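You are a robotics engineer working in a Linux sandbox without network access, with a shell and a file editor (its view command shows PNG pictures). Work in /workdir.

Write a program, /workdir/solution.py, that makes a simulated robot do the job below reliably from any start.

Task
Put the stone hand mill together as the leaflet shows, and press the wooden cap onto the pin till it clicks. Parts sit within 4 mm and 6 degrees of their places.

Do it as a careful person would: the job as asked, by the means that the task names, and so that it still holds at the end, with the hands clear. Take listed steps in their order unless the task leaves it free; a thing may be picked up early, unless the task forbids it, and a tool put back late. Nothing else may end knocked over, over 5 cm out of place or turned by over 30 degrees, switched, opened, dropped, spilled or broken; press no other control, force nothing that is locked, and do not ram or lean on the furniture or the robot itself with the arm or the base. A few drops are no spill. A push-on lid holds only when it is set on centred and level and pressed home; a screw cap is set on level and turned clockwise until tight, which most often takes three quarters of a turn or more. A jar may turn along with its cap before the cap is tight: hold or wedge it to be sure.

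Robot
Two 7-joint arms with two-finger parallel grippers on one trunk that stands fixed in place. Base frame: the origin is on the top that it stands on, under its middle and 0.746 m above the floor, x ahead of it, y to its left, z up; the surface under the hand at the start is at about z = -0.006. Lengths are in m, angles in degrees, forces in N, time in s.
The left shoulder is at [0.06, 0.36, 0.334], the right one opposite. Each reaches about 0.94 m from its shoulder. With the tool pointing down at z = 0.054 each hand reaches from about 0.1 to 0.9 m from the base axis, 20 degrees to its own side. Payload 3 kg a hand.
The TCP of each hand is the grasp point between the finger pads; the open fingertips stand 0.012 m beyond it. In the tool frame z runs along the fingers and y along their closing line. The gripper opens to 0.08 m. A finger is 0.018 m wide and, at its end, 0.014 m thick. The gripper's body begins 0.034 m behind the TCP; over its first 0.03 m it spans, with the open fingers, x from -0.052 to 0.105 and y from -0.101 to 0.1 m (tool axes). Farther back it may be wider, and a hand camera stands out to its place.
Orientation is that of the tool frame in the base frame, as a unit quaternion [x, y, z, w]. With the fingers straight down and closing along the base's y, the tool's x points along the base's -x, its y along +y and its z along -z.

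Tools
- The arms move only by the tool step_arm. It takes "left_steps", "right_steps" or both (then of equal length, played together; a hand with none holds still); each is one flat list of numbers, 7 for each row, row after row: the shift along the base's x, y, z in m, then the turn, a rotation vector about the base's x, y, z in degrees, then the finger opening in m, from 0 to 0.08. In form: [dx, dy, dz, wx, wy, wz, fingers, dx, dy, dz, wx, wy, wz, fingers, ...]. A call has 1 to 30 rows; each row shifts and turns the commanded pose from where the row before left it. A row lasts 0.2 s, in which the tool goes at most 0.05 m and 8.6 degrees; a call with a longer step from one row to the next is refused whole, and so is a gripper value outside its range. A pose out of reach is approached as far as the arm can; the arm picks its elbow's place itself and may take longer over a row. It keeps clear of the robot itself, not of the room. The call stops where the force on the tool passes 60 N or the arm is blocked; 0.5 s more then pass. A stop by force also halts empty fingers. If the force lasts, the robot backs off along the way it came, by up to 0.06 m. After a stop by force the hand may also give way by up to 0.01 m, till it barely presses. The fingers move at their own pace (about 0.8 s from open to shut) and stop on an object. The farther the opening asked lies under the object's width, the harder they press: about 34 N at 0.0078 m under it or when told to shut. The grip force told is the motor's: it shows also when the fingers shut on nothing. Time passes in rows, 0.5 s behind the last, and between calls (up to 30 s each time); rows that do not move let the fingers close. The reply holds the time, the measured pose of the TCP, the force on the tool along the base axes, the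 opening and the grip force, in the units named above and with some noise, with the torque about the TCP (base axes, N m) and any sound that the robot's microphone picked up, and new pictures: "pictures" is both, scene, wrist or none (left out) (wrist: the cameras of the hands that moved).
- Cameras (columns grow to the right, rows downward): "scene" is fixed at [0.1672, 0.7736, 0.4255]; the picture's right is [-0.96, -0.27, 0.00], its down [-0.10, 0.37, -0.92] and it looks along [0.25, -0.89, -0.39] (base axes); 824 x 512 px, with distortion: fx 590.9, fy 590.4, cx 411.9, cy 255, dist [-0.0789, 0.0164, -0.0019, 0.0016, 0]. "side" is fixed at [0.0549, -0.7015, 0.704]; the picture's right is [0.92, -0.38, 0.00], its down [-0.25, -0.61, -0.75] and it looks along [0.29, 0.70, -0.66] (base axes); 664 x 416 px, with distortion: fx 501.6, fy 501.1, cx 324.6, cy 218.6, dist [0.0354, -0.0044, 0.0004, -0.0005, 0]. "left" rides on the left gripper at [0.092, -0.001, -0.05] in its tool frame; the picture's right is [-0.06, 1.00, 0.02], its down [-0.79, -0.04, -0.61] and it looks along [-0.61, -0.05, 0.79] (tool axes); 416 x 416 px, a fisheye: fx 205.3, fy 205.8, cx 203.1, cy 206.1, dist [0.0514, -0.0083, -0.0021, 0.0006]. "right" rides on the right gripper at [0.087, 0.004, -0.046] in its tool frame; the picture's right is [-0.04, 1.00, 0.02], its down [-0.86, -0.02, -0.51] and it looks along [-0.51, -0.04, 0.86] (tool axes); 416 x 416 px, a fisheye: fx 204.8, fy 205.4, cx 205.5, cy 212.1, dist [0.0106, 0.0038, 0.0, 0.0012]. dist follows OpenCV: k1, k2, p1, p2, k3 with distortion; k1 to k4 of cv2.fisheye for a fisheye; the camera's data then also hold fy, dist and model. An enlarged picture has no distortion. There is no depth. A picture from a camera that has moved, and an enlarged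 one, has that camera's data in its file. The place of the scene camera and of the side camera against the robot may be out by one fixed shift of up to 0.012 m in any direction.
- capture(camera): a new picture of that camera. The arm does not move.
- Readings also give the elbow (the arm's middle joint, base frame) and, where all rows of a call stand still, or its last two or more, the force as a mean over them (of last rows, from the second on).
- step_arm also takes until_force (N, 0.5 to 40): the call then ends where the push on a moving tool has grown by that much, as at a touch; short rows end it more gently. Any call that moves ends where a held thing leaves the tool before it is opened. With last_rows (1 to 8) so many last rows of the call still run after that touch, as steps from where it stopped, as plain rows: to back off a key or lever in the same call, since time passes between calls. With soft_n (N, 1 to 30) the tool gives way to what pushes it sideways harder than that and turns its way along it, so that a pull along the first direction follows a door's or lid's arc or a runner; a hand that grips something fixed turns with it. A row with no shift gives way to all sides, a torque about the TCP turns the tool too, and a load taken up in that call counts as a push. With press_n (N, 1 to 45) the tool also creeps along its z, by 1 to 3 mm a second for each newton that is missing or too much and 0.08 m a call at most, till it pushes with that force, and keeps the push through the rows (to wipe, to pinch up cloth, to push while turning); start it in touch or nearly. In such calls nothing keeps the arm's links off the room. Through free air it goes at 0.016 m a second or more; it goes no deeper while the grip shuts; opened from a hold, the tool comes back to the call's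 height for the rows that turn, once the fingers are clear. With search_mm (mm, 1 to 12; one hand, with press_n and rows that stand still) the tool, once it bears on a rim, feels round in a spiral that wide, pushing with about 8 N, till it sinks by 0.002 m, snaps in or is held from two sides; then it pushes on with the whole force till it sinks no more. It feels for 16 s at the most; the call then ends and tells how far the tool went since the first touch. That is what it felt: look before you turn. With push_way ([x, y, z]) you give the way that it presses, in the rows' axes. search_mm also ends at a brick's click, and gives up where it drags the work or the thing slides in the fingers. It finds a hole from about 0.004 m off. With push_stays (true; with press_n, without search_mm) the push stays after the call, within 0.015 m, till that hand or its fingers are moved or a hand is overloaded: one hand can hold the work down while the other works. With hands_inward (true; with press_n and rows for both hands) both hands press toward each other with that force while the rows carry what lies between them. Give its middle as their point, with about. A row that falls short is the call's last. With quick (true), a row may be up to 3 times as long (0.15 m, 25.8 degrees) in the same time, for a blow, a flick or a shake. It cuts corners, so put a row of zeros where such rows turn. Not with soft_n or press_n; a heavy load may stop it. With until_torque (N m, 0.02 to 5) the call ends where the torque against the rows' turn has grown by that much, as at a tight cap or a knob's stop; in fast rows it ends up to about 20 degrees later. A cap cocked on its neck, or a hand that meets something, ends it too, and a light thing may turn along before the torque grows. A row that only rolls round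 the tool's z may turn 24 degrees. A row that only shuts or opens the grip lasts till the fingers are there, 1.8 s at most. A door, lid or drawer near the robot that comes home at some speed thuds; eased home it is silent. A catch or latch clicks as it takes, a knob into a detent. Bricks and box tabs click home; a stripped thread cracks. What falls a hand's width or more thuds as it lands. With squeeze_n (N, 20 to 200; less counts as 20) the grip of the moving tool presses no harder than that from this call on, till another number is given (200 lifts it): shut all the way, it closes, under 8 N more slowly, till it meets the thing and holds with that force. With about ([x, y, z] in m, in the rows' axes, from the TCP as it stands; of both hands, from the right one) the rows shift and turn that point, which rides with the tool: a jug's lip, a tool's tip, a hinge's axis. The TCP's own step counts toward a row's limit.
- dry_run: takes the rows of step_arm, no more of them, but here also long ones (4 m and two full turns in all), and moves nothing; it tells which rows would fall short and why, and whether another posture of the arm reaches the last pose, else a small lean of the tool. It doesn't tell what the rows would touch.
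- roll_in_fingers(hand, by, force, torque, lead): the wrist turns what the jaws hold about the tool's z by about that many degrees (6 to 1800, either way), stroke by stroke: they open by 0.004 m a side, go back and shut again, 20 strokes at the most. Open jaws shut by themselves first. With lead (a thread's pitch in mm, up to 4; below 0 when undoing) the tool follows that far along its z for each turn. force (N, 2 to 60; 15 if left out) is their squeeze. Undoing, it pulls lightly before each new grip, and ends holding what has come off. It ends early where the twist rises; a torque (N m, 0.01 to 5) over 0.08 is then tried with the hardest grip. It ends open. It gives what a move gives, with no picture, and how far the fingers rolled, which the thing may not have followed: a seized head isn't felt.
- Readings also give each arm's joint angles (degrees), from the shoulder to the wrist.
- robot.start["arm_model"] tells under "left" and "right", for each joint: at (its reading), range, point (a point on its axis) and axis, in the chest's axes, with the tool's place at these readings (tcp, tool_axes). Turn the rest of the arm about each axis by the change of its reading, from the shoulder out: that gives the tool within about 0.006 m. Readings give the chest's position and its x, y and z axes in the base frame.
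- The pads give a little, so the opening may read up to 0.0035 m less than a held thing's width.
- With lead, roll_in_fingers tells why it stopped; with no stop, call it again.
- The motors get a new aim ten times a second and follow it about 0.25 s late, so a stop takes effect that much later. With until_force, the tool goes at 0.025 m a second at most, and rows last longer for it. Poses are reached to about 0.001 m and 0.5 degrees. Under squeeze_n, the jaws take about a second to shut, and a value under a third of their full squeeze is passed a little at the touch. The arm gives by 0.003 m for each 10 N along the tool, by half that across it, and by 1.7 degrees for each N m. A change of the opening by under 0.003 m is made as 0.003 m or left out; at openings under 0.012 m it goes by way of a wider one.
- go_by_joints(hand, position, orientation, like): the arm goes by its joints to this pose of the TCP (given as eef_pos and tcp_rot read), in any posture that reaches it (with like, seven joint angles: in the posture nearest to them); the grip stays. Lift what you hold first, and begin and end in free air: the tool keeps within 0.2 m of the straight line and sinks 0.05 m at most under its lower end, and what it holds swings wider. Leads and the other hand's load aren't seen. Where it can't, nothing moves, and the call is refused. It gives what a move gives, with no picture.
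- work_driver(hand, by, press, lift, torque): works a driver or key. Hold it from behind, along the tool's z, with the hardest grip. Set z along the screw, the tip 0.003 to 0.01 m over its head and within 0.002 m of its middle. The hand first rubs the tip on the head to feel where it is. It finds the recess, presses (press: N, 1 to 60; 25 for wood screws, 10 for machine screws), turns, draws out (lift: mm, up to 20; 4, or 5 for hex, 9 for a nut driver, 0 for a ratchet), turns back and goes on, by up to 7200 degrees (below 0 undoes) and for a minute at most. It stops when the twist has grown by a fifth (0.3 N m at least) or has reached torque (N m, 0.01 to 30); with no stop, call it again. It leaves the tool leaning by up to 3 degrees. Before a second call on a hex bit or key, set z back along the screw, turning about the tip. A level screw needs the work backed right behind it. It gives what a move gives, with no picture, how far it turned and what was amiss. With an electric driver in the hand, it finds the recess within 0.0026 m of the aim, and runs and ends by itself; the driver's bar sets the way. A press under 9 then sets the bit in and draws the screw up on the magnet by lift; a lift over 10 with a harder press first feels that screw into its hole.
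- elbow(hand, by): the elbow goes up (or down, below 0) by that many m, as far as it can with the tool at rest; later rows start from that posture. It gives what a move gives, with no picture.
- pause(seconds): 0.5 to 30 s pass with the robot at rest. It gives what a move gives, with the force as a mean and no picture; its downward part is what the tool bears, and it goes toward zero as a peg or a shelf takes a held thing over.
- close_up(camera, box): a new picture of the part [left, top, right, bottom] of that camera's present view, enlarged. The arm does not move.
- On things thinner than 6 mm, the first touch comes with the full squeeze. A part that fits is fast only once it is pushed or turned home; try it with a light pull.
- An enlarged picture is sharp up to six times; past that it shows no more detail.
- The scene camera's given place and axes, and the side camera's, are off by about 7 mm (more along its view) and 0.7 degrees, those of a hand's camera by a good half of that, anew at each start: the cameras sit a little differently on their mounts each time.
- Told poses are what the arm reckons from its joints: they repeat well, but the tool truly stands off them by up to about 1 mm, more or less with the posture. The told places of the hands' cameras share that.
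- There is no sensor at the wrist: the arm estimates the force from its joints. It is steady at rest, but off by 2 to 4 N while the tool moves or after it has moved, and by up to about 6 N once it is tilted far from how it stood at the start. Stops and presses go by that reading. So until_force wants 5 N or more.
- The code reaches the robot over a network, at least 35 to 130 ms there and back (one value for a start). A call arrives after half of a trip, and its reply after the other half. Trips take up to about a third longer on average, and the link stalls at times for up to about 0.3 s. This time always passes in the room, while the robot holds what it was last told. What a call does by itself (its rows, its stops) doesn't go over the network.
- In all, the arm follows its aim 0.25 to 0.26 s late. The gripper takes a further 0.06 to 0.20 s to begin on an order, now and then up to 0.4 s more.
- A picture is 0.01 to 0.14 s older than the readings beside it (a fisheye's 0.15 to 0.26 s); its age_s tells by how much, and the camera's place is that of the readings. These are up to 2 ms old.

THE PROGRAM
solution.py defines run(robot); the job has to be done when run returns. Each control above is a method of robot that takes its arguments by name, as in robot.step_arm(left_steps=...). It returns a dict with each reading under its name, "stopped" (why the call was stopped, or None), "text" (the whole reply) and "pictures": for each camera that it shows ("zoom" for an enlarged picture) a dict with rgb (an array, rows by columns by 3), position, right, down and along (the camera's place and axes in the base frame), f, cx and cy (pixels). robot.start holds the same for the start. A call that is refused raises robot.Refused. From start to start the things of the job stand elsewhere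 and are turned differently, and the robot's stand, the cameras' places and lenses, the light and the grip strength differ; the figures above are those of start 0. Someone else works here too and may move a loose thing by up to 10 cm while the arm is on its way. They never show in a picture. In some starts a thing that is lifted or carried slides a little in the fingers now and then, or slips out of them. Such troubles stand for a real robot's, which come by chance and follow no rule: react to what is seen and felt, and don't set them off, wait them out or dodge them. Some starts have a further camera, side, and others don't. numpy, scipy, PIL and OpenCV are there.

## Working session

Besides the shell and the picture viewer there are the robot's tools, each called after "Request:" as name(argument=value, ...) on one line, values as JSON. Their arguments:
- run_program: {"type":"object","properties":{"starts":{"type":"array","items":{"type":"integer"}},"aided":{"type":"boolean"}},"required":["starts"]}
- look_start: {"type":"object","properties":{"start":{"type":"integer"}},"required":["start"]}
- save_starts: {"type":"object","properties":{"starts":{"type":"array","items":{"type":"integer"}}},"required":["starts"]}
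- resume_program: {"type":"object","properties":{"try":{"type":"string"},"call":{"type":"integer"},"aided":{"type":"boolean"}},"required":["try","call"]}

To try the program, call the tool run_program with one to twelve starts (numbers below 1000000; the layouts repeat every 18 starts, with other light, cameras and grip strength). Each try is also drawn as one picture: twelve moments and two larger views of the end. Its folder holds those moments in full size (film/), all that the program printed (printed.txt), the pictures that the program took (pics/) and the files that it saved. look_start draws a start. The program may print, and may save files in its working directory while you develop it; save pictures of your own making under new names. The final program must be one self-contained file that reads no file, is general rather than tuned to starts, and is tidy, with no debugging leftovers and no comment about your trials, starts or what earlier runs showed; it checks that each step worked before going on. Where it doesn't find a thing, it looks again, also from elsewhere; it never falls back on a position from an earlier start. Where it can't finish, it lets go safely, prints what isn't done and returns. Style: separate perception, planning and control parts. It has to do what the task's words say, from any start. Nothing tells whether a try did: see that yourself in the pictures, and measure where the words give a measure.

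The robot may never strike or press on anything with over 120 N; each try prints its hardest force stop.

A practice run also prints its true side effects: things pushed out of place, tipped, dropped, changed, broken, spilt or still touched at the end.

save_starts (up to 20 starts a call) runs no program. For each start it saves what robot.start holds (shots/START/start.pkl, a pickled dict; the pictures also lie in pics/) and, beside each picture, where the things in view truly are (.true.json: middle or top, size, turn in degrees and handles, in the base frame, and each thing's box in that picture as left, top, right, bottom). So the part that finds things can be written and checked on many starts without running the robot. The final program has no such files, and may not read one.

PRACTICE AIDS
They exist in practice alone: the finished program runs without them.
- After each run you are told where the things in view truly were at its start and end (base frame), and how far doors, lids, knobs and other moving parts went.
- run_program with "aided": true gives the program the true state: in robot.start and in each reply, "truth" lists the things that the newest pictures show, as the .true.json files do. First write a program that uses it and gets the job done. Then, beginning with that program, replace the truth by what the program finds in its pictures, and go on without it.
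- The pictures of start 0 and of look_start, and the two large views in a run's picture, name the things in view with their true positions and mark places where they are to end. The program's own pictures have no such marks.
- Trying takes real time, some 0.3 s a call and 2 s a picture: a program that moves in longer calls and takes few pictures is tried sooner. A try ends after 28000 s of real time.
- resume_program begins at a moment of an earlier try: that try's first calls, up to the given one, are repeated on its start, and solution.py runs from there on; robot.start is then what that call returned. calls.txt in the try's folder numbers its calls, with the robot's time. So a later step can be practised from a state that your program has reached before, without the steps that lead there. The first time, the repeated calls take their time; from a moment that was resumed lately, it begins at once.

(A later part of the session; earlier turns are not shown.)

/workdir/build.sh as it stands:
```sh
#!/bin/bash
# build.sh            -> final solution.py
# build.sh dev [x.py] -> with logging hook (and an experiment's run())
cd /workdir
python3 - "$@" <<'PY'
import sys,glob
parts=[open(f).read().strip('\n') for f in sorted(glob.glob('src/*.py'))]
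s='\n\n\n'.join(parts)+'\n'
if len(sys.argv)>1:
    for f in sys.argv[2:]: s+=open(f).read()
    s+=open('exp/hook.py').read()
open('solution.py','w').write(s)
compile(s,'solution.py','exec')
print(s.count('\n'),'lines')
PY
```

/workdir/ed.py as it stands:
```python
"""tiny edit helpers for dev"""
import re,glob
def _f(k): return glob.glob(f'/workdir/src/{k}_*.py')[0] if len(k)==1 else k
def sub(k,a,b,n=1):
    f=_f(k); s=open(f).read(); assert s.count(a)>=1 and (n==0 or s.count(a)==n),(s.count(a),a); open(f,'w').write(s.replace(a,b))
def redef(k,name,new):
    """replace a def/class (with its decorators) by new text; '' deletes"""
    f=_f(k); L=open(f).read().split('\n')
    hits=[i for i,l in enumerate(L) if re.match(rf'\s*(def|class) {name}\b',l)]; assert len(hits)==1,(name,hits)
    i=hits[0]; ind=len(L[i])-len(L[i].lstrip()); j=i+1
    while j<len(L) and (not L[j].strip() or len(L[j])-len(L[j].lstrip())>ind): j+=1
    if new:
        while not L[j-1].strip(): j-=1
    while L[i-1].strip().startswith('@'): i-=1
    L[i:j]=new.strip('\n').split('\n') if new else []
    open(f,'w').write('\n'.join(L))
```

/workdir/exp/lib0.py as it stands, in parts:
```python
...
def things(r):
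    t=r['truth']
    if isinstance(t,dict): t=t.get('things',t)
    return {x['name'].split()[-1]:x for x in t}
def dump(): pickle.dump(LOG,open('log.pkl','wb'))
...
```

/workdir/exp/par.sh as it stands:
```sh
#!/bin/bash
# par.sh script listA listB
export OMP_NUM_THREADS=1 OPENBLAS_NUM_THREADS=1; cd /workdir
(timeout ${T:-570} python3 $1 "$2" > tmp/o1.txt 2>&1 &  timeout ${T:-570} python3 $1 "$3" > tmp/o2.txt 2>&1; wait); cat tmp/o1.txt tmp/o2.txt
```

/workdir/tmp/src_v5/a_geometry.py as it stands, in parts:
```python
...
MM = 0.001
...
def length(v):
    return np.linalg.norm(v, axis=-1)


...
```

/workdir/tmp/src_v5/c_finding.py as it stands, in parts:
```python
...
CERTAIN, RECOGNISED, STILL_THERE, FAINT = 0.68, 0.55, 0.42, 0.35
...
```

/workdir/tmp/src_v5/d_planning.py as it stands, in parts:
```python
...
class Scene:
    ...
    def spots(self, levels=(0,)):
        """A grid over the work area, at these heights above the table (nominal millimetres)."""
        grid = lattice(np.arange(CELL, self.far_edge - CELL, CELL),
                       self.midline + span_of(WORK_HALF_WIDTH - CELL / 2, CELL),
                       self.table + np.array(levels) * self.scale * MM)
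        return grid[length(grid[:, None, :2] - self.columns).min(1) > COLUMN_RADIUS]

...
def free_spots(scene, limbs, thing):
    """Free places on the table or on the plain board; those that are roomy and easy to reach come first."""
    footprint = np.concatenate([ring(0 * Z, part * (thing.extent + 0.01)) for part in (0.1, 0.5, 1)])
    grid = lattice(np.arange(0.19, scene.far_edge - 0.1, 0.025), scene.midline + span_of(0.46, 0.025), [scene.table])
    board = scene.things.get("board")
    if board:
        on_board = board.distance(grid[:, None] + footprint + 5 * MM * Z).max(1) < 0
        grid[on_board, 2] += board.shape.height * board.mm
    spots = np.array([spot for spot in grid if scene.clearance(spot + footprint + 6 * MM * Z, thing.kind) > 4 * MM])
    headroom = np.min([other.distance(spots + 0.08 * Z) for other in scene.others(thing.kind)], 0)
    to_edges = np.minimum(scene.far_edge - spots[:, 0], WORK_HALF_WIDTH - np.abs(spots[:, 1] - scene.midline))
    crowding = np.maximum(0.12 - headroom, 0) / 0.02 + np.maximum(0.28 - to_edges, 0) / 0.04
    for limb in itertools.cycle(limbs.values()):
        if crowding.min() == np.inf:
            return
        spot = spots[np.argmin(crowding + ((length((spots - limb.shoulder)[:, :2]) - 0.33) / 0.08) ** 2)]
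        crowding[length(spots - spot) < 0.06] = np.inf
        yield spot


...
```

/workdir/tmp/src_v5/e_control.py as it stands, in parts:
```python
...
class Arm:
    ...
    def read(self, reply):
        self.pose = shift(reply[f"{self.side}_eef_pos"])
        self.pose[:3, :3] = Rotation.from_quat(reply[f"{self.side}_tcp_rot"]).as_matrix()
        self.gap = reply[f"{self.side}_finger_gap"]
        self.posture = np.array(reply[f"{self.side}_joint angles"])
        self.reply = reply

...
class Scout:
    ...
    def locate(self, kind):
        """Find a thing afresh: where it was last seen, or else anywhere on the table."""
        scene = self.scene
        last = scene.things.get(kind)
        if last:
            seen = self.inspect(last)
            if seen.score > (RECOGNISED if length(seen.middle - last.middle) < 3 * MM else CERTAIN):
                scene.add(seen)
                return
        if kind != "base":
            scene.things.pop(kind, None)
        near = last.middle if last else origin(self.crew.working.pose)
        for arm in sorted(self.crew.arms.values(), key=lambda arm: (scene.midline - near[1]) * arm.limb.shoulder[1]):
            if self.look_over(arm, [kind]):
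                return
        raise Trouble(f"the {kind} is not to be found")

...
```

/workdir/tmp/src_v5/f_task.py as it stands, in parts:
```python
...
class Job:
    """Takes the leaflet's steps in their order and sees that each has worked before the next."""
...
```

Request:
run_program(starts=[78,81,100,101,102,103,104,105,106,107])

```text
start 78: the program ran to its end; ended at 1588 s after 805 calls; force stops 0; side effects: none; picture: runs/037_start78/film.png
truly, at the start (base frame, m): stone mill base middle [0.351, -0.027, 0.019], turned -92.0 degrees; steel pivot pin middle [0.375, -0.245, 0.032], turned -72.0 degrees; upper millstone middle [0.304, 0.245, 0.016], turned 127.0 degrees; wooden bridge middle [0.248, -0.389, 0.001], turned 97.0 degrees; wooden mill handle middle [0.436, -0.235, 0.035], turned -9.0 degrees; wooden pin cap middle [0.217, -0.264, 0.003], turned -156.0 degrees; beech socket board middle [0.337, -0.29, 0.004], turned -85.0 degrees; hand mill leaflet middle [0.611, 0.007, 0.125], turned -85.0 degrees; square beech board middle [0.28, 0.18, -0.003], turned -82.0 degrees
truly, at the end (base frame, m): stone mill base middle [0.351, -0.026, 0.019], turned -92.0 degrees; steel pivot pin middle [0.35, -0.025, 0.055], turned 83.0 degrees; upper millstone middle [0.35, -0.025, 0.055], turned 62.0 degrees; wooden bridge middle [0.054, -0.025, 0.002], turned -136.0 degrees; wooden mill handle middle [0.455, -0.3, 0.004], turned 14.0 degrees; wooden pin cap middle [0.217, -0.264, 0.003], turned -156.0 degrees
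Trouble: the pin slipped out of the fingers.
Trouble: the pin is no longer where it was.
Trouble: the bridge slipped out of the fingers.
Trouble: there is no way to take hold of the bridge.
Trouble: there is no way to take hold of the bridge.
Trouble: there is no way to take hold of the bridge.
Trouble: there is no way to take hold of the bridge.
Trouble: there is no way to take hold of the bridge.
Trouble: there is no way to take hold of the bridge.
Trouble: there is no way to take hold of the bridge.
Trouble: there is no way to take hold of the bridge.
Trouble: there is no way to take hold of the bridge.
Not done: the bridge is not home.
Not done: the cap is not home.
Not done: the handle is not home.
pictures 214 cpu 750

start 81: the program ran to its end; ended at 845 s after 533 calls; force stops 0; side effects: none; picture: runs/037_start81/film.png
truly, at the start (base frame, m): stone mill base middle [0.318, -0.003, 0.024], turned -79.0 degrees; steel pivot pin middle [0.367, -0.19, 0.039], turned 170.0 degrees; upper millstone middle [0.304, 0.253, 0.019], turned 149.0 degrees; wooden bridge middle [0.252, -0.366, 0.003], turned -167.0 degrees; wooden mill handle middle [0.393, -0.211, 0.053], turned -43.0 degrees; wooden pin cap middle [0.363, -0.377, 0.005], turned -162.0 degrees; hand mill leaflet middle [0.6, -0.007, 0.126], turned -91.0 degrees; square beech board middle [0.282, 0.261, -0.002], turned -111.0 degrees; beech socket board middle [0.315, -0.234, 0.006], turned -94.0 degrees
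truly, at the end (base frame, m): stone mill base middle [0.318, -0.003, 0.024], turned -79.0 degrees; steel pivot pin middle [0.318, -0.003, 0.065], turned 158.0 degrees; upper millstone middle [0.319, -0.003, 0.065], turned 61.0 degrees; wooden bridge middle [0.318, -0.003, 0.08], turned 61.0 degrees; wooden mill handle middle [0.272, 0.023, 0.107], turned -16.0 degrees; wooden pin cap middle [0.318, -0.003, 0.103], turned -78.0 degrees
Trouble: the cap is no longer where it was.
The mill is assembled.
pictures 145 cpu 207

start 100: the program ran to its end; ended at 848 s after 505 calls; force stops 0; side effects: none; picture: runs/037_start100/film.png
truly, at the start (base frame, m): stone mill base middle [0.312, -0.088, 0.026], turned -93.0 degrees; steel pivot pin middle [0.363, -0.265, 0.04], turned 126.0 degrees; upper millstone middle [0.358, 0.152, 0.021], turned -26.0 degrees; wooden bridge middle [0.316, -0.463, 0.006], turned -32.0 degrees; wooden mill handle middle [0.175, -0.272, 0.009], turned 65.0 degrees; wooden pin cap middle [0.387, -0.323, 0.018], turned -103.0 degrees; hand mill leaflet middle [0.603, -0.1, 0.129], turned -100.0 degrees; beech socket board middle [0.313, -0.307, 0.009], turned -95.0 degrees; square beech board middle [0.322, 0.14, 0.001], turned -96.0 degrees
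truly, at the end (base frame, m): stone mill base middle [0.313, -0.088, 0.026], turned -93.0 degrees; steel pivot pin middle [0.312, -0.088, 0.065], turned 148.0 degrees; upper millstone middle [0.312, -0.088, 0.065], turned -66.0 degrees; wooden bridge middle [0.313, -0.088, 0.08], turned 114.0 degrees; wooden mill handle middle [0.359, -0.067, 0.105], turned 49.0 degrees; wooden pin cap middle [0.313, -0.088, 0.102], turned -80.0 degrees
Trouble: the left arm was stopped on its way.
The mill is assembled.
pictures 121 cpu 191

start 101: the program ran to its end; ended at 676 s after 426 calls; force stops 0; side effects: none; picture: runs/037_start101/film.png
truly, at the start (base frame, m): stone mill base middle [0.294, 0.01, 0.023], turned -90.0 degrees; steel pivot pin middle [0.416, -0.241, 0.037], turned -62.0 degrees; upper millstone middle [0.301, 0.272, 0.019], turned -49.0 degrees; wooden bridge middle [0.421, -0.406, 0.009], turned -87.0 degrees; wooden mill handle middle [0.356, -0.317, 0.051], turned 125.0 degrees; wooden pin cap middle [0.199, -0.291, 0.005], turned 81.0 degrees; hand mill leaflet middle [0.604, -0.012, 0.126], turned -90.0 degrees; square beech board middle [0.296, 0.273, -0.002], turned -74.0 degrees; beech socket board middle [0.356, -0.268, 0.006], turned -111.0 degrees
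truly, at the end (base frame, m): stone mill base middle [0.294, 0.009, 0.023], turned -90.0 degrees; steel pivot pin middle [0.294, 0.01, 0.062], turned -32.0 degrees; upper millstone middle [0.294, 0.01, 0.062], turned -119.0 degrees; wooden bridge middle [0.294, 0.01, 0.077], turned 62.0 degrees; wooden mill handle middle [0.339, -0.014, 0.102], turned 161.0 degrees; wooden pin cap middle [0.294, 0.01, 0.098], turned 33.0 degrees
The mill is assembled.
pictures 105 cpu 150

start 102: the program ran to its end; ended at 977 s after 622 calls; force stops 0; side effects: none; picture: runs/037_start102/film.png
truly, at the start (base frame, m): stone mill base middle [0.32, 0.05, 0.023], turned -94.0 degrees; steel pivot pin middle [0.375, -0.118, 0.037], turned -109.0 degrees; upper millstone middle [0.337, 0.292, 0.02], turned -42.0 degrees; wooden bridge middle [0.476, -0.179, 0.004], turned 90.0 degrees; wooden mill handle middle [0.267, -0.307, 0.006], turned 28.0 degrees; wooden pin cap middle [0.436, -0.287, 0.006], turned 65.0 degrees; hand mill leaflet middle [0.584, 0.145, 0.128], turned -79.0 degrees; beech socket board middle [0.336, -0.166, 0.007], turned -84.0 degrees; square beech board middle [0.305, 0.302, 0.0], turned -103.0 degrees
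truly, at the end (base frame, m): stone mill base middle [0.319, 0.05, 0.023], turned -94.0 degrees; steel pivot pin middle [0.319, 0.049, 0.06], turned -116.0 degrees; upper millstone middle [0.319, 0.05, 0.06], turned -119.0 degrees; wooden bridge middle [0.32, 0.05, 0.074], turned 61.0 degrees; wooden mill handle middle [0.361, 0.027, 0.098], turned 128.0 degrees; wooden pin cap middle [0.32, 0.05, 0.095], turned 59.0 degrees
Trouble: the bridge is no longer where it was.
The mill is assembled.
pictures 164 cpu 226

start 103: the program ran to its end; ended at 939 s after 550 calls; force stops 0; side effects: none; picture: runs/037_start103/film.png
truly, at the start (base frame, m): stone mill base middle [0.264, 0.031, 0.02], turned -107.0 degrees; steel pivot pin middle [0.308, -0.198, 0.033], turned 146.0 degrees; upper millstone middle [0.344, 0.256, 0.016], turned -105.0 degrees; wooden bridge middle [0.39, -0.18, 0.002], turned 61.0 degrees; wooden mill handle middle [0.352, -0.286, 0.036], turned -1.0 degrees; wooden pin cap middle [0.131, -0.239, 0.003], turned 106.0 degrees; hand mill leaflet middle [0.573, 0.026, 0.125], turned -96.0 degrees; square beech board middle [0.313, 0.255, -0.003], turned -95.0 degrees
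truly, at the end (base frame, m): stone mill base middle [0.264, 0.03, 0.02], turned -106.0 degrees; steel pivot pin middle [0.264, 0.03, 0.056], turned 138.0 degrees; upper millstone middle [0.263, 0.031, 0.057], turned -120.0 degrees; wooden bridge middle [0.264, 0.03, 0.07], turned -120.0 degrees; wooden mill handle middle [0.305, 0.007, 0.094], turned 30.0 degrees; wooden pin cap middle [0.264, 0.03, 0.091], turned -10.0 degrees
The mill is assembled.
pictures 126 cpu 217

start 104: the program ran to its end; ended at 780 s after 496 calls; force stops 0; side effects: none; picture: runs/037_start104/film.png
truly, at the start (base frame, m): stone mill base middle [0.284, 0.018, 0.02], turned -97.0 degrees; steel pivot pin middle [0.301, -0.178, 0.034], turned -122.0 degrees; upper millstone middle [0.253, 0.27, 0.016], turned -62.0 degrees; wooden bridge middle [0.166, -0.21, 0.006], turned 35.0 degrees; wooden mill handle middle [0.42, -0.173, 0.037], turned -137.0 degrees; wooden pin cap middle [0.34, -0.21, 0.013], turned -100.0 degrees; hand mill leaflet middle [0.564, 0.022, 0.125], turned -89.0 degrees; square beech board middle [0.284, 0.235, -0.003], turned -75.0 degrees; beech socket board middle [0.288, -0.221, 0.004], turned -85.0 degrees
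truly, at the end (base frame, m): stone mill base middle [0.284, 0.018, 0.02], turned -97.0 degrees; steel pivot pin middle [0.285, 0.018, 0.057], turned -137.0 degrees; upper millstone middle [0.284, 0.018, 0.058], turned -126.0 degrees; wooden bridge middle [0.285, 0.018, 0.071], turned 54.0 degrees; wooden mill handle middle [0.323, -0.01, 0.096], turned -126.0 degrees; wooden pin cap middle [0.285, 0.017, 0.093], turned -61.0 degrees
Trouble: the cap is no longer where it was.
The mill is assembled.
pictures 124 cpu 182

start 105: the program ran to its end; ended at 1015 s after 635 calls; force stops 0; side effects: none; picture: runs/037_start105/film.png
truly, at the start (base frame, m): stone mill base middle [0.318, 0.037, 0.019], turned -92.0 degrees; steel pivot pin middle [0.336, -0.158, 0.032], turned -104.0 degrees; upper millstone middle [0.305, 0.274, 0.016], turned 29.0 degrees; wooden bridge middle [0.22, -0.158, 0.01], turned -71.0 degrees; wooden mill handle middle [0.247, -0.316, 0.035], turned -165.0 degrees; wooden pin cap middle [0.295, -0.125, 0.012], turned -145.0 degrees; square beech board middle [0.329, 0.248, -0.003], turned -82.0 degrees; hand mill leaflet middle [0.585, -0.014, 0.125], turned -84.0 degrees; beech socket board middle [0.308, -0.184, 0.004], turned -74.0 degrees
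truly, at the end (base frame, m): stone mill base middle [0.318, 0.037, 0.019], turned -92.0 degrees; steel pivot pin middle [0.318, 0.037, 0.055], turned -63.0 degrees; upper millstone middle [0.319, 0.037, 0.055], turned 62.0 degrees; wooden bridge middle [0.318, 0.037, 0.068], turned -118.0 degrees; wooden mill handle middle [0.277, 0.059, 0.091], turned 110.0 degrees; wooden pin cap middle [0.318, 0.036, 0.088], turned -151.0 degrees
Trouble: the stone did not sit well in the fingers.
Trouble: the bridge slipped out of the fingers.
Trouble: the bridge slipped out of the fingers.
Trouble: the bridge slipped out of the fingers.
The mill is assembled.
pictures 155 cpu 226

start 106: the program ran to its end; ended at 656 s after 428 calls; force stops 0; side effects: none; picture: runs/037_start106/film.png
truly, at the start (base frame, m): stone mill base middle [0.324, 0.065, 0.023], turned -85.0 degrees; steel pivot pin middle [0.368, -0.123, 0.037], turned 159.0 degrees; upper millstone middle [0.315, 0.29, 0.019], turned 138.0 degrees; wooden bridge middle [0.235, -0.188, 0.011], turned 127.0 degrees; wooden mill handle middle [0.333, -0.296, 0.05], turned -118.0 degrees; wooden pin cap middle [0.409, -0.083, 0.005], turned -179.0 degrees; beech socket board middle [0.362, -0.209, 0.006], turned -48.0 degrees; hand mill leaflet middle [0.586, 0.076, 0.127], turned -87.0 degrees; square beech board middle [0.302, 0.269, -0.001], turned -80.0 degrees
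truly, at the end (base frame, m): stone mill base middle [0.324, 0.065, 0.023], turned -85.0 degrees; steel pivot pin middle [0.324, 0.065, 0.061], turned 172.0 degrees; upper millstone middle [0.323, 0.065, 0.061], turned 69.0 degrees; wooden bridge middle [0.324, 0.065, 0.075], turned 69.0 degrees; wooden mill handle middle [0.276, 0.082, 0.1], turned -132.0 degrees; wooden pin cap middle [0.324, 0.065, 0.097], turned 178.0 degrees
The mill is assembled.
pictures 105 cpu 143

start 107: the program ran to its end; ended at 794 s after 499 calls; force stops 0; side effects: none; picture: runs/037_start107/film.png
truly, at the start (base frame, m): stone mill base middle [0.28, -0.225, 0.024], turned -115.0 degrees; steel pivot pin middle [0.309, -0.447, 0.037], turned -67.0 degrees; upper millstone middle [0.265, -0.006, 0.02], turned -155.0 degrees; wooden bridge middle [0.131, -0.567, 0.004], turned 137.0 degrees; wooden mill handle middle [0.374, -0.412, 0.041], turned -32.0 degrees; wooden pin cap middle [0.271, -0.552, 0.016], turned -45.0 degrees; hand mill leaflet middle [0.558, -0.29, 0.127], turned -90.0 degrees; beech socket board middle [0.268, -0.496, 0.007], turned -86.0 degrees
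truly, at the end (base frame, m): stone mill base middle [0.28, -0.225, 0.024], turned -116.0 degrees; steel pivot pin middle [0.28, -0.225, 0.061], turned -30.0 degrees; upper millstone middle [0.28, -0.224, 0.062], turned 134.0 degrees; wooden bridge middle [0.28, -0.225, 0.076], turned -46.0 degrees; wooden mill handle middle [0.245, -0.258, 0.101], turned -45.0 degrees; wooden pin cap middle [0.28, -0.225, 0.096], turned 2.0 degrees
The mill is assembled.
pictures 112 cpu 163
```

```bash
cd /workdir && grep -v " ask " runs/037_start78/trace.txt | grep -E "identify|choose|!!" | cut -c1-140 | sed -E 's/ +/ /g; s/Plan\(//' | head -24; grep -B5 "bridge slipped" runs/037_start78/trace.txt | cut -c1-220; grep -B3 "stopped on its" runs/037_start100/trace.txt | cut -c1-320
```

```text
[89s c63 p16] identify handle([ 436. -234.1 36.5] y-2 t0.3 q0.85) 2.1s
[119s c74 p19] identify bridge([ 248.8 -388.7 1.4] y97 t0.7 q0.90) 4.3s
[144s c83 p22] identify pin([ 375.6 -244.6 33.2] y-1 t0.2 q0.89) 2.5s
[163s c92 p25] identify cap([ 218.1 -263.8 3.1] y-1 t0.9 q0.85) 5.7s
[246s c147 p40] identify stone([304.4 244.8 17.1] y128 t0.2 q0.74) 4.7s
[246s c147 p40] choose left cost 0.7 grip 0.0 lean 0>0 final -> pin([350.7 -25.8 56. ] y-28 t0.0 q0.89)) 0.9s
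[274s c163 p43] !! the pin slipped out of the fingers
[329s c197 p52] identify pin([ 421.1 -223. 9.4] y55 t89.7 q0.81) 2.7s
[343s c206 p55] choose left cost 14.3 grip 7.0 lean 22>22 stage -> pin([440. 275.6 -0. ] y-38 t90.0 q0.81)) 23.5s
[426s c247 p65] identify pin([443.8 272.8 0.3] y152 t89.5 q0.68) 4.7s
[485s c281 p77] identify pin([ 446.4 -277.5 1.1] y-27 t91.3 q0.37) 3.2s
[499s c291 p83] identify pin([ 470.8 -293. 6.3] y-78 t102.0 q0.23) 2.6s
[514s c301 p89] identify pin([343.8 -36. 68.7] y-176 t68.5 q0.23) 5.6s
[537s c314 p92] identify pin([444. 272.8 0.3] y146 t89.5 q0.69) 2.3s
[537s c314 p92] choose left cost 6.6 grip 5.0 lean 0>0 stage -> pin([ 190. -133.3 -0.1] y3 t90.0 q0.69)) 15.8s
[603s c351 p99] identify pin([ 188.6 -133.8 -0.1] y2 t90.0 q0.69) 2.3s
[603s c351 p99] choose right cost 18.2 grip 3.5 lean 33>57 final -> pin([350.9 -25.9 56. ] y-145 t0.0 q0.69)) 4.7s
[623s c359 p100] !! the pin is no longer where it was
[638s c370 p106] identify pin([ 216.3 -121.5 0.1] y-89 t92.7 q0.16) 3.6s
[696s c402 p115] identify pin([207.8 -57.9 -0.1] y139 t89.7 q0.77) 2.2s
[708s c411 p118] choose left cost 7.4 grip 5.6 lean 0>0 stage -> pin([440. 275.6 -0. ] y170 t90.0 q0.77)) 19.9s
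[783s c450 p125] identify pin([440.1 274.2 0.6] y155 t89.7 q0.74) 2.0s
[783s c450 p125] choose left cost 19.2 grip 1.7 lean 22>68 final -> pin([350.8 -25.7 56. ] y95 t0.0 q0.74)) 2.9s
[845s c496 p136] choose right cost 1.2 grip 0.0 lean 0>0 final -> stone([351.5 -27.1 61.3] y63 t0.0 q0.74)) 0.2s
[1055s c623 p161]     l  ask [0. 0. 8.] err [-0.2  0.1  0.4] z 21.9 F [0.  1.  0.5] gap 18.0  
[1057s c624 p161]     l  ask [ 0.  0. 22.] err [ 0.6 -0.1 -0.1] z 43.5 F [-0.2  0.6  0.2] gap 18.0  
[1057s c624 p161] > sees_load left
[1057s c627 p162]   find_held bridge([ 192.9 -135.8   31.3] y-122 t0.2 q0.91) 0.2s
[1057s c627 p162] > insert left bridge([349.6 -24.9  69. ] y-118 t0.3 q0.90)
[1057s c628 p162] !! the bridge slipped out of the fingers
[636s c382 p93]     l J 6.0s dq 8 [ 38   5   3 102  17  83  29] ask [   2.9 -347.4 -183. ] err [0.6 1.4 0. ] z 400.9 F [-1.   0.1  1.1] gap 38.2  
[638s c383 p93]     l J 2.0s dq 2 [75 38 -4 94 35 68 48] ask [-265.8 -222.3 -264.8] err [-0.   1.  -0.3] z 135.8 F [-1.3  3.  -1.1] gap 38.2  
[641s c384 p93]     l  ask [  0.   -0.4 -84.6] err [0.7 0.3 7.5] z 58.8 F [-0.8  2.2  0.4] gap 38.2  
[641s c384 p93] !! the left arm was stopped on its way
```

View /workdir/runs/037_start78/film.png

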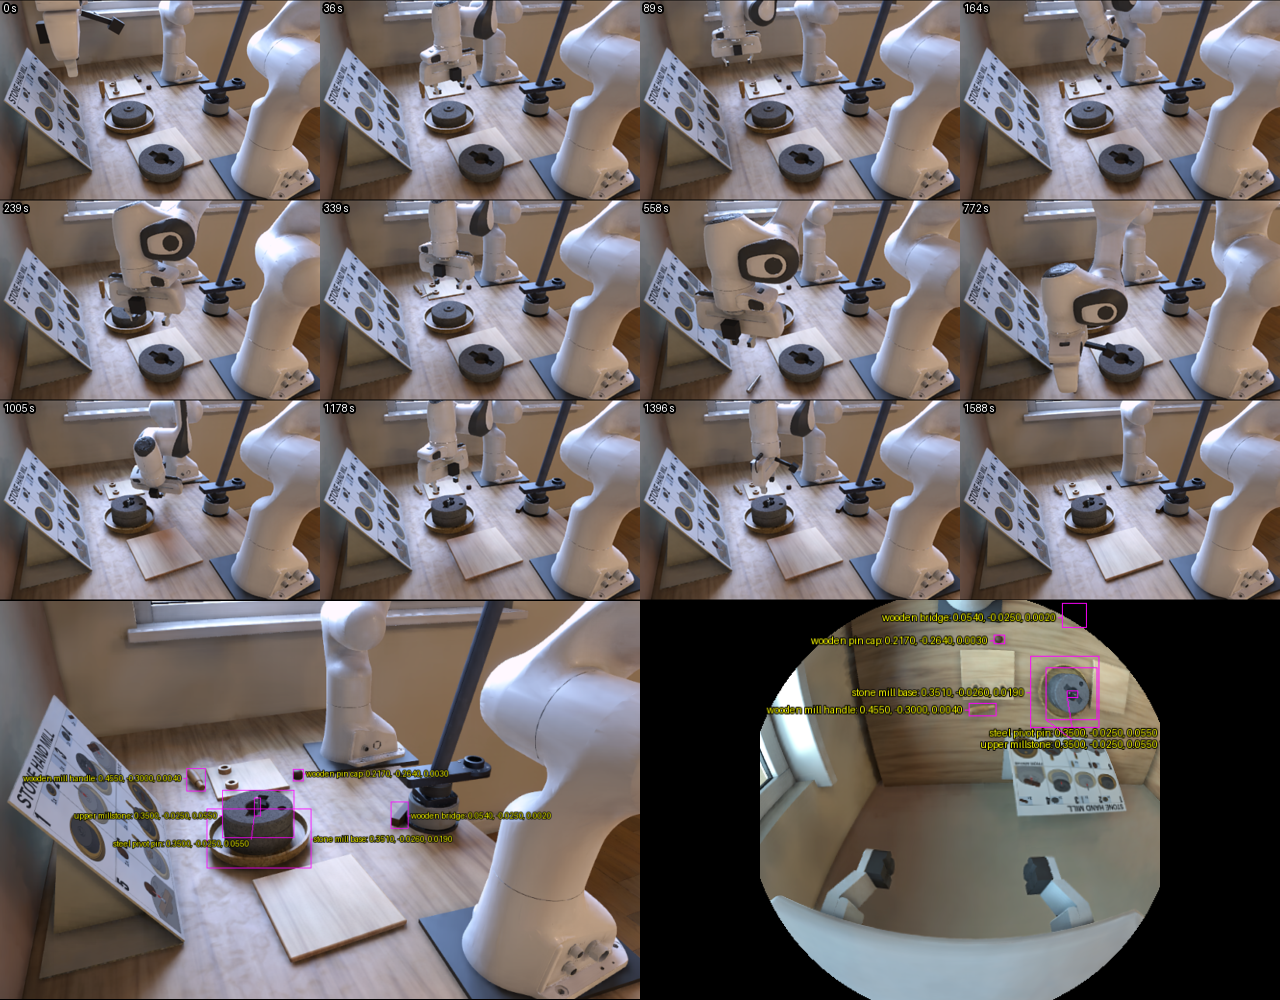

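```bash
cd /workdir && python3 - <<'EOF'
exec(open('ed.py').read())
sub('e','(RECOGNISED if length(seen.middle - last.middle) < 3 * MM else CERTAIN)','(RECOGNISED if length(seen.middle - last.middle) < 8 * MM else CERTAIN)')
sub('d','''    crowding = np.maximum(0.12 - headroom, 0) / 0.02 + np.maximum(0.28 - to_edges, 0) / 0.04
''','''    crowding = np.maximum([(0.12 - headroom) / 0.02, (0.28 - to_edges) / 0.04, (0.26 - spots[:, 0]) / 0.03], 0).sum(0)
''')
EOF
cat >> exp/trace.py <<'EOF'
_rep = Job.report
def _report(self):
    _pickle.dump(({k: (t.pose, t.scale) for k, t in self.scene.things.items()}, self.scene.table, self.scene.scale, self.scene.midline), open('scene.pkl', 'wb')); _rep(self)
Job.report = _report
EOF
exp/par.sh exp/mock.py "[3,5,6,7]" "[9,10,17,24]" | cut -c1-120; ./build.sh dev exp/trace.py
```

```text
3 pL(12:1.0) sR(12:0.5) sR bL bL(40:0.9,1.0) cR(0:1.0) hR(12:1.0) | The mill is assembled. | [] 114p 333c 17s
5 pL(12:1.0) sR(0:0.4) sR bR bL bL bR(25:0.7,1.0) cL(0:1.0) hR(12:1.0) | The mill is assembled. | ['r edge@raise_hands',
6 pL(12:1.0) sR(12:0.5) sR bR bR(25:0.8,1.0) cL(12:1.0) hR(12:1.0) | The mill is assembled. | [] 114p 326c 28s
7 pL(12:1.0) sR(12:0.4) sR bL bL bR(25:0.8,1.0) cL(0:1.0) hL(12:1.0) | The mill is assembled. | ['r edge@raise_hands', '
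9 pL(12:1.0) sR(12:0.4) sR bL bL(40:0.9,1.0) cR(0:1.0) hR(12:1.0) | The mill is assembled. | [] 114p 329c 17s
10 pR(12:1.0) sL(12:0.4) sL bR(40:0.8,1.0) cR(12:1.0) hL hR(25:1.0) | The mill is assembled. | [] 114p 337c 25s
17 pR(12:1.0) sL(12:0.4) sL bR bL(25:0.8,1.0) cR(12:1.0) hL(0:1.0) | The mill is assembled. | [] 114p 347c 22s
24 pL(12:1.0) sR(12:0.5) sR bR bR bL bR(40:1.0,1.0) cL(12:1.0) hR(12:1.0) | The mill is assembled. | [] 128p 394c 57s
2225 lines
```

Request:
run_program(starts=[108,109,110,111,112,113,114,115,116,117,118,119])

```text
start 108: the program ran to its end; ended at 699 s after 425 calls; force stops 0; side effects: none; picture: runs/038_start108/film.png
truly, at the start (base frame, m): stone mill base middle [0.261, -0.005, 0.023], turned -85.0 degrees; steel pivot pin middle [0.331, -0.197, 0.036], turned 139.0 degrees; upper millstone middle [0.307, 0.229, 0.019], turned 143.0 degrees; wooden bridge middle [0.407, -0.369, 0.003], turned -65.0 degrees; wooden mill handle middle [0.267, -0.362, 0.039], turned 145.0 degrees; wooden pin cap middle [0.423, -0.252, 0.005], turned -35.0 degrees; hand mill leaflet middle [0.569, -0.028, 0.127], turned -86.0 degrees; square beech board middle [0.271, 0.211, -0.001], turned -92.0 degrees; beech socket board middle [0.289, -0.243, 0.006], turned -87.0 degrees
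truly, at the end (base frame, m): stone mill base middle [0.262, -0.005, 0.023], turned -85.0 degrees; steel pivot pin middle [0.262, -0.005, 0.06], turned 123.0 degrees; upper millstone middle [0.261, -0.005, 0.06], turned 63.0 degrees; wooden bridge middle [0.262, -0.005, 0.074], turned 63.0 degrees; wooden mill handle middle [0.218, 0.017, 0.098], turned 63.0 degrees; wooden pin cap middle [0.262, -0.005, 0.095], turned -16.0 degrees
The mill is assembled.
pictures 105 cpu 144

start 109: the program ran to its end; ended at 676 s after 425 calls; force stops 0; side effects: none; picture: runs/038_start109/film.png
truly, at the start (base frame, m): stone mill base middle [0.354, 0.097, 0.028], turned -105.0 degrees; steel pivot pin middle [0.352, -0.1, 0.042], turned -15.0 degrees; upper millstone middle [0.339, 0.367, 0.025], turned -6.0 degrees; wooden bridge middle [0.427, -0.206, 0.014], turned -144.0 degrees; wooden mill handle middle [0.25, -0.26, 0.045], turned -156.0 degrees; wooden pin cap middle [0.191, -0.253, 0.01], turned -56.0 degrees; hand mill leaflet middle [0.584, 0.128, 0.132], turned -91.0 degrees; square beech board middle [0.328, 0.329, 0.005], turned -87.0 degrees; beech socket board middle [0.306, -0.143, 0.011], turned -92.0 degrees
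truly, at the end (base frame, m): stone mill base middle [0.354, 0.097, 0.028], turned -105.0 degrees; steel pivot pin middle [0.354, 0.097, 0.066], turned 17.0 degrees; upper millstone middle [0.355, 0.097, 0.066], turned 44.0 degrees; wooden bridge middle [0.354, 0.097, 0.08], turned -136.0 degrees; wooden mill handle middle [0.32, 0.133, 0.105], turned -89.0 degrees; wooden pin cap middle [0.354, 0.097, 0.102], turned -56.0 degrees
The mill is assembled.
pictures 105 cpu 164

start 110: the program ran to its end; ended at 665 s after 433 calls; force stops 0; side effects: none; picture: runs/038_start110/film.png
truly, at the start (base frame, m): stone mill base middle [0.313, 0.055, 0.024], turned -93.0 degrees; steel pivot pin middle [0.342, -0.153, 0.038], turned 14.0 degrees; upper millstone middle [0.347, 0.384, 0.018], turned 26.0 degrees; wooden bridge middle [0.218, -0.122, 0.013], turned -3.0 degrees; wooden mill handle middle [0.295, -0.314, 0.042], turned 152.0 degrees; wooden pin cap middle [0.18, -0.175, 0.004], turned -154.0 degrees; square beech board middle [0.334, 0.328, -0.003], turned -87.0 degrees; hand mill leaflet middle [0.558, 0.043, 0.125], turned -97.0 degrees; beech socket board middle [0.304, -0.178, 0.005], turned -85.0 degrees
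truly, at the end (base frame, m): stone mill base middle [0.314, 0.055, 0.024], turned -93.0 degrees; steel pivot pin middle [0.314, 0.054, 0.064], turned 17.0 degrees; upper millstone middle [0.315, 0.054, 0.064], turned 76.0 degrees; wooden bridge middle [0.315, 0.055, 0.08], turned -104.0 degrees; wooden mill handle middle [0.263, 0.067, 0.106], turned -170.0 degrees; wooden pin cap middle [0.314, 0.054, 0.103], turned -62.0 degrees
The mill is assembled.
pictures 105 cpu 144

start 111: the program ran to its end; ended at 751 s after 481 calls; force stops 0; side effects: none; picture: runs/038_start111/film.png
truly, at the start (base frame, m): stone mill base middle [0.247, 0.014, 0.026], turned -81.0 degrees; steel pivot pin middle [0.346, -0.182, 0.039], turned 23.0 degrees; upper millstone middle [0.316, 0.283, 0.022], turned -88.0 degrees; wooden bridge middle [0.238, -0.355, 0.013], turned 129.0 degrees; wooden mill handle middle [0.394, -0.202, 0.042], turned -150.0 degrees; wooden pin cap middle [0.399, -0.316, 0.008], turned -78.0 degrees; hand mill leaflet middle [0.544, 0.009, 0.131], turned -90.0 degrees; beech socket board middle [0.292, -0.252, 0.009], turned -89.0 degrees; square beech board middle [0.3, 0.255, 0.003], turned -96.0 degrees
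truly, at the end (base frame, m): stone mill base middle [0.247, 0.014, 0.026], turned -81.0 degrees; steel pivot pin middle [0.247, 0.014, 0.062], turned -7.0 degrees; upper millstone middle [0.247, 0.014, 0.062], turned -133.0 degrees; wooden bridge middle [0.247, 0.014, 0.075], turned 48.0 degrees; wooden mill handle middle [0.282, -0.018, 0.099], turned -96.0 degrees; wooden pin cap middle [0.247, 0.014, 0.095], turned 17.0 degrees
The mill is assembled.
pictures 112 cpu 157

start 112: the program ran to its end; ended at 700 s after 434 calls; force stops 0; side effects: none; picture: runs/038_start112/film.png
truly, at the start (base frame, m): stone mill base middle [0.278, 0.12, 0.02], turned -84.0 degrees; steel pivot pin middle [0.279, -0.118, 0.034], turned -134.0 degrees; upper millstone middle [0.262, 0.374, 0.016], turned 72.0 degrees; wooden bridge middle [0.144, -0.076, 0.006], turned 141.0 degrees; wooden mill handle middle [0.224, -0.274, 0.037], turned -64.0 degrees; wooden pin cap middle [0.324, -0.164, 0.012], turned 93.0 degrees; hand mill leaflet middle [0.515, 0.085, 0.124], turned -92.0 degrees; square beech board middle [0.308, 0.359, -0.004], turned -64.0 degrees; beech socket board middle [0.245, -0.151, 0.003], turned -108.0 degrees
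truly, at the end (base frame, m): stone mill base middle [0.278, 0.12, 0.02], turned -84.0 degrees; steel pivot pin middle [0.278, 0.12, 0.058], turned -134.0 degrees; upper millstone middle [0.279, 0.12, 0.058], turned 74.0 degrees; wooden bridge middle [0.278, 0.12, 0.072], turned 73.0 degrees; wooden mill handle middle [0.231, 0.134, 0.097], turned -119.0 degrees; wooden pin cap middle [0.278, 0.12, 0.092], turned 152.0 degrees
The mill is assembled.
pictures 105 cpu 151

start 113: the program ran to its end; ended at 1097 s after 686 calls; force stops 0; side effects: none; picture: runs/038_start113/film.png
truly, at the start (base frame, m): stone mill base middle [0.276, 0.0, 0.028], turned -98.0 degrees; steel pivot pin middle [0.331, -0.194, 0.043], turned 146.0 degrees; upper millstone middle [0.249, 0.266, 0.024], turned 150.0 degrees; wooden bridge middle [0.409, -0.35, 0.008], turned -91.0 degrees; wooden mill handle middle [0.42, -0.226, 0.046], turned 100.0 degrees; wooden pin cap middle [0.345, -0.364, 0.009], turned -66.0 degrees; hand mill leaflet middle [0.53, 0.037, 0.13], turned -83.0 degrees; beech socket board middle [0.287, -0.246, 0.01], turned -85.0 degrees; square beech board middle [0.264, 0.28, 0.002], turned -69.0 degrees
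truly, at the end (base frame, m): stone mill base middle [0.276, 0.0, 0.028], turned -98.0 degrees; steel pivot pin middle [0.276, 0.0, 0.068], turned 167.0 degrees; upper millstone middle [0.275, 0.0, 0.068], turned 77.0 degrees; wooden bridge middle [0.276, -0.001, 0.083], turned 77.0 degrees; wooden mill handle middle [0.223, 0.012, 0.11], turned 120.0 degrees; wooden pin cap middle [0.276, 0.0, 0.106], turned -51.0 degrees
Trouble: the stone slipped out of the fingers.
The mill is assembled.
pictures 151 cpu 428

start 114: the program ran to its end; ended at 1162 s after 662 calls; force stops 0; side effects: none; picture: runs/038_start114/film.png
truly, at the start (base frame, m): stone mill base middle [0.351, -0.027, 0.019], turned -92.0 degrees; steel pivot pin middle [0.375, -0.245, 0.032], turned -72.0 degrees; upper millstone middle [0.303, 0.245, 0.016], turned 127.0 degrees; wooden bridge middle [0.24, -0.389, 0.002], turned 98.0 degrees; wooden mill handle middle [0.436, -0.235, 0.035], turned -9.0 degrees; wooden pin cap middle [0.217, -0.264, 0.003], turned -156.0 degrees; hand mill leaflet middle [0.611, 0.007, 0.125], turned -85.0 degrees; beech socket board middle [0.337, -0.29, 0.004], turned -85.0 degrees
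truly, at the end (base frame, m): stone mill base middle [0.351, -0.027, 0.019], turned -92.0 degrees; steel pivot pin middle [0.351, -0.026, 0.055], turned -100.0 degrees; upper millstone middle [0.35, -0.027, 0.055], turned 60.0 degrees; wooden bridge middle [0.35, -0.026, 0.068], turned -120.0 degrees; wooden mill handle middle [0.31, -0.004, 0.091], turned 18.0 degrees; wooden pin cap middle [0.351, -0.027, 0.088], turned -155.0 degrees
Trouble: the bridge slipped out of the fingers.
Trouble: the cap is no longer where it was.
Trouble: the left arm was stopped on its way.
Trouble: the left arm was stopped on its way.
Trouble: the left arm was stopped on its way.
The mill is assembled.
pictures 160 cpu 323

start 115: the program ran to its end; ended at 930 s after 557 calls; force stops 0; side effects: none; picture: runs/038_start115/film.png
truly, at the start (base frame, m): stone mill base middle [0.263, 0.066, 0.019], turned -112.0 degrees; steel pivot pin middle [0.278, -0.128, 0.033], turned 31.0 degrees; upper millstone middle [0.273, 0.354, 0.015], turned -180.0 degrees; wooden bridge middle [0.349, -0.1, 0.001], turned 98.0 degrees; wooden mill handle middle [0.237, -0.306, 0.036], turned 32.0 degrees; wooden pin cap middle [0.176, -0.109, 0.011], turned 7.0 degrees; hand mill leaflet middle [0.551, -0.003, 0.123], turned -96.0 degrees; square beech board middle [0.29, 0.33, -0.005], turned -99.0 degrees
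truly, at the end (base frame, m): stone mill base middle [0.263, 0.066, 0.019], turned -112.0 degrees; steel pivot pin middle [0.263, 0.066, 0.057], turned 51.0 degrees; upper millstone middle [0.263, 0.065, 0.057], turned -152.0 degrees; wooden bridge middle [0.263, 0.066, 0.071], turned -151.0 degrees; wooden mill handle middle [0.286, 0.022, 0.096], turned -39.0 degrees; wooden pin cap middle [0.263, 0.066, 0.091], turned 31.0 degrees
The mill is assembled.
pictures 126 cpu 219

start 116: the program ran to its end; ended at 826 s after 502 calls; force stops 0; side effects: none; picture: runs/038_start116/film.png
truly, at the start (base frame, m): stone mill base middle [0.355, -0.033, 0.023], turned -94.0 degrees; steel pivot pin middle [0.404, -0.229, 0.038], turned 27.0 degrees; upper millstone middle [0.3, 0.205, 0.018], turned 104.0 degrees; wooden bridge middle [0.326, -0.417, 0.001], turned 170.0 degrees; wooden mill handle middle [0.278, -0.252, 0.052], turned 58.0 degrees; wooden pin cap middle [0.235, -0.361, 0.004], turned 167.0 degrees; hand mill leaflet middle [0.616, 0.004, 0.124], turned -84.0 degrees; beech socket board middle [0.362, -0.283, 0.005], turned -83.0 degrees; square beech board middle [0.275, 0.187, -0.003], turned -86.0 degrees
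truly, at the end (base frame, m): stone mill base middle [0.355, -0.033, 0.023], turned -94.0 degrees; steel pivot pin middle [0.354, -0.033, 0.063], turned 49.0 degrees; upper millstone middle [0.354, -0.033, 0.064], turned 46.0 degrees; wooden bridge middle [0.355, -0.033, 0.079], turned -134.0 degrees; wooden mill handle middle [0.315, 0.004, 0.106], turned 34.0 degrees; wooden pin cap middle [0.354, -0.033, 0.102], turned -79.0 degrees
Trouble: the handle slipped out of the fingers.
The mill is assembled.
pictures 123 cpu 182

start 117: the program ran to its end; ended at 834 s after 535 calls; force stops 0; side effects: none; picture: runs/038_start117/film.png
truly, at the start (base frame, m): stone mill base middle [0.318, -0.003, 0.024], turned -79.0 degrees; steel pivot pin middle [0.367, -0.19, 0.039], turned 170.0 degrees; upper millstone middle [0.304, 0.253, 0.019], turned 149.0 degrees; wooden bridge middle [0.252, -0.366, 0.003], turned -167.0 degrees; wooden mill handle middle [0.393, -0.211, 0.053], turned -43.0 degrees; wooden pin cap middle [0.363, -0.377, 0.005], turned -162.0 degrees; hand mill leaflet middle [0.6, -0.007, 0.126], turned -91.0 degrees; beech socket board middle [0.315, -0.234, 0.006], turned -94.0 degrees
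truly, at the end (base frame, m): stone mill base middle [0.319, -0.004, 0.024], turned -79.0 degrees; steel pivot pin middle [0.32, -0.005, 0.065], turned 158.0 degrees; upper millstone middle [0.318, -0.004, 0.065], turned 49.0 degrees; wooden bridge middle [0.319, -0.004, 0.08], turned 49.0 degrees; wooden mill handle middle [0.278, 0.032, 0.107], turned 12.0 degrees; wooden pin cap middle [0.32, -0.005, 0.103], turned -50.0 degrees
Trouble: the cap slipped out of the fingers.
The mill is assembled.
pictures 127 cpu 191

start 118: the program ran to its end; ended at 944 s after 578 calls; force stops 0; side effects: none; picture: runs/038_start118/film.png
truly, at the start (base frame, m): stone mill base middle [0.312, -0.088, 0.026], turned -93.0 degrees; steel pivot pin middle [0.363, -0.264, 0.04], turned 126.0 degrees; upper millstone middle [0.358, 0.152, 0.021], turned -26.0 degrees; wooden bridge middle [0.316, -0.463, 0.006], turned -32.0 degrees; wooden mill handle middle [0.177, -0.253, 0.009], turned 74.0 degrees; wooden pin cap middle [0.387, -0.323, 0.018], turned -103.0 degrees; hand mill leaflet middle [0.603, -0.1, 0.129], turned -100.0 degrees; beech socket board middle [0.313, -0.307, 0.009], turned -95.0 degrees; square beech board middle [0.322, 0.14, 0.001], turned -96.0 degrees
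truly, at the end (base frame, m): stone mill base middle [0.313, -0.088, 0.026], turned -93.0 degrees; steel pivot pin middle [0.313, -0.088, 0.065], turned 150.0 degrees; upper millstone middle [0.312, -0.089, 0.065], turned -46.0 degrees; wooden bridge middle [0.313, -0.088, 0.08], turned 134.0 degrees; wooden mill handle middle [0.349, -0.053, 0.105], turned 143.0 degrees; wooden pin cap middle [0.313, -0.088, 0.101], turned -83.0 degrees
Trouble: the bridge is no longer where it was.
The mill is assembled.
pictures 138 cpu 223

start 119: the program ran to its end; ended at 708 s after 447 calls; force stops 0; side effects: none; picture: runs/038_start119/film.png
truly, at the start (base frame, m): stone mill base middle [0.294, 0.01, 0.023], turned -90.0 degrees; steel pivot pin middle [0.416, -0.241, 0.037], turned -62.0 degrees; upper millstone middle [0.301, 0.272, 0.019], turned -49.0 degrees; wooden bridge middle [0.42, -0.406, 0.009], turned -91.0 degrees; wooden mill handle middle [0.356, -0.317, 0.051], turned 125.0 degrees; wooden pin cap middle [0.199, -0.291, 0.005], turned 81.0 degrees; hand mill leaflet middle [0.604, -0.012, 0.126], turned -90.0 degrees; beech socket board middle [0.356, -0.268, 0.006], turned -111.0 degrees
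truly, at the end (base frame, m): stone mill base middle [0.293, 0.009, 0.023], turned -91.0 degrees; steel pivot pin middle [0.293, 0.009, 0.062], turned -13.0 degrees; upper millstone middle [0.292, 0.01, 0.062], turned -106.0 degrees; wooden bridge middle [0.293, 0.009, 0.077], turned 74.0 degrees; wooden mill handle middle [0.341, -0.004, 0.102], turned 168.0 degrees; wooden pin cap middle [0.293, 0.009, 0.099], turned 38.0 degrees
The mill is assembled.
pictures 108 cpu 157
```

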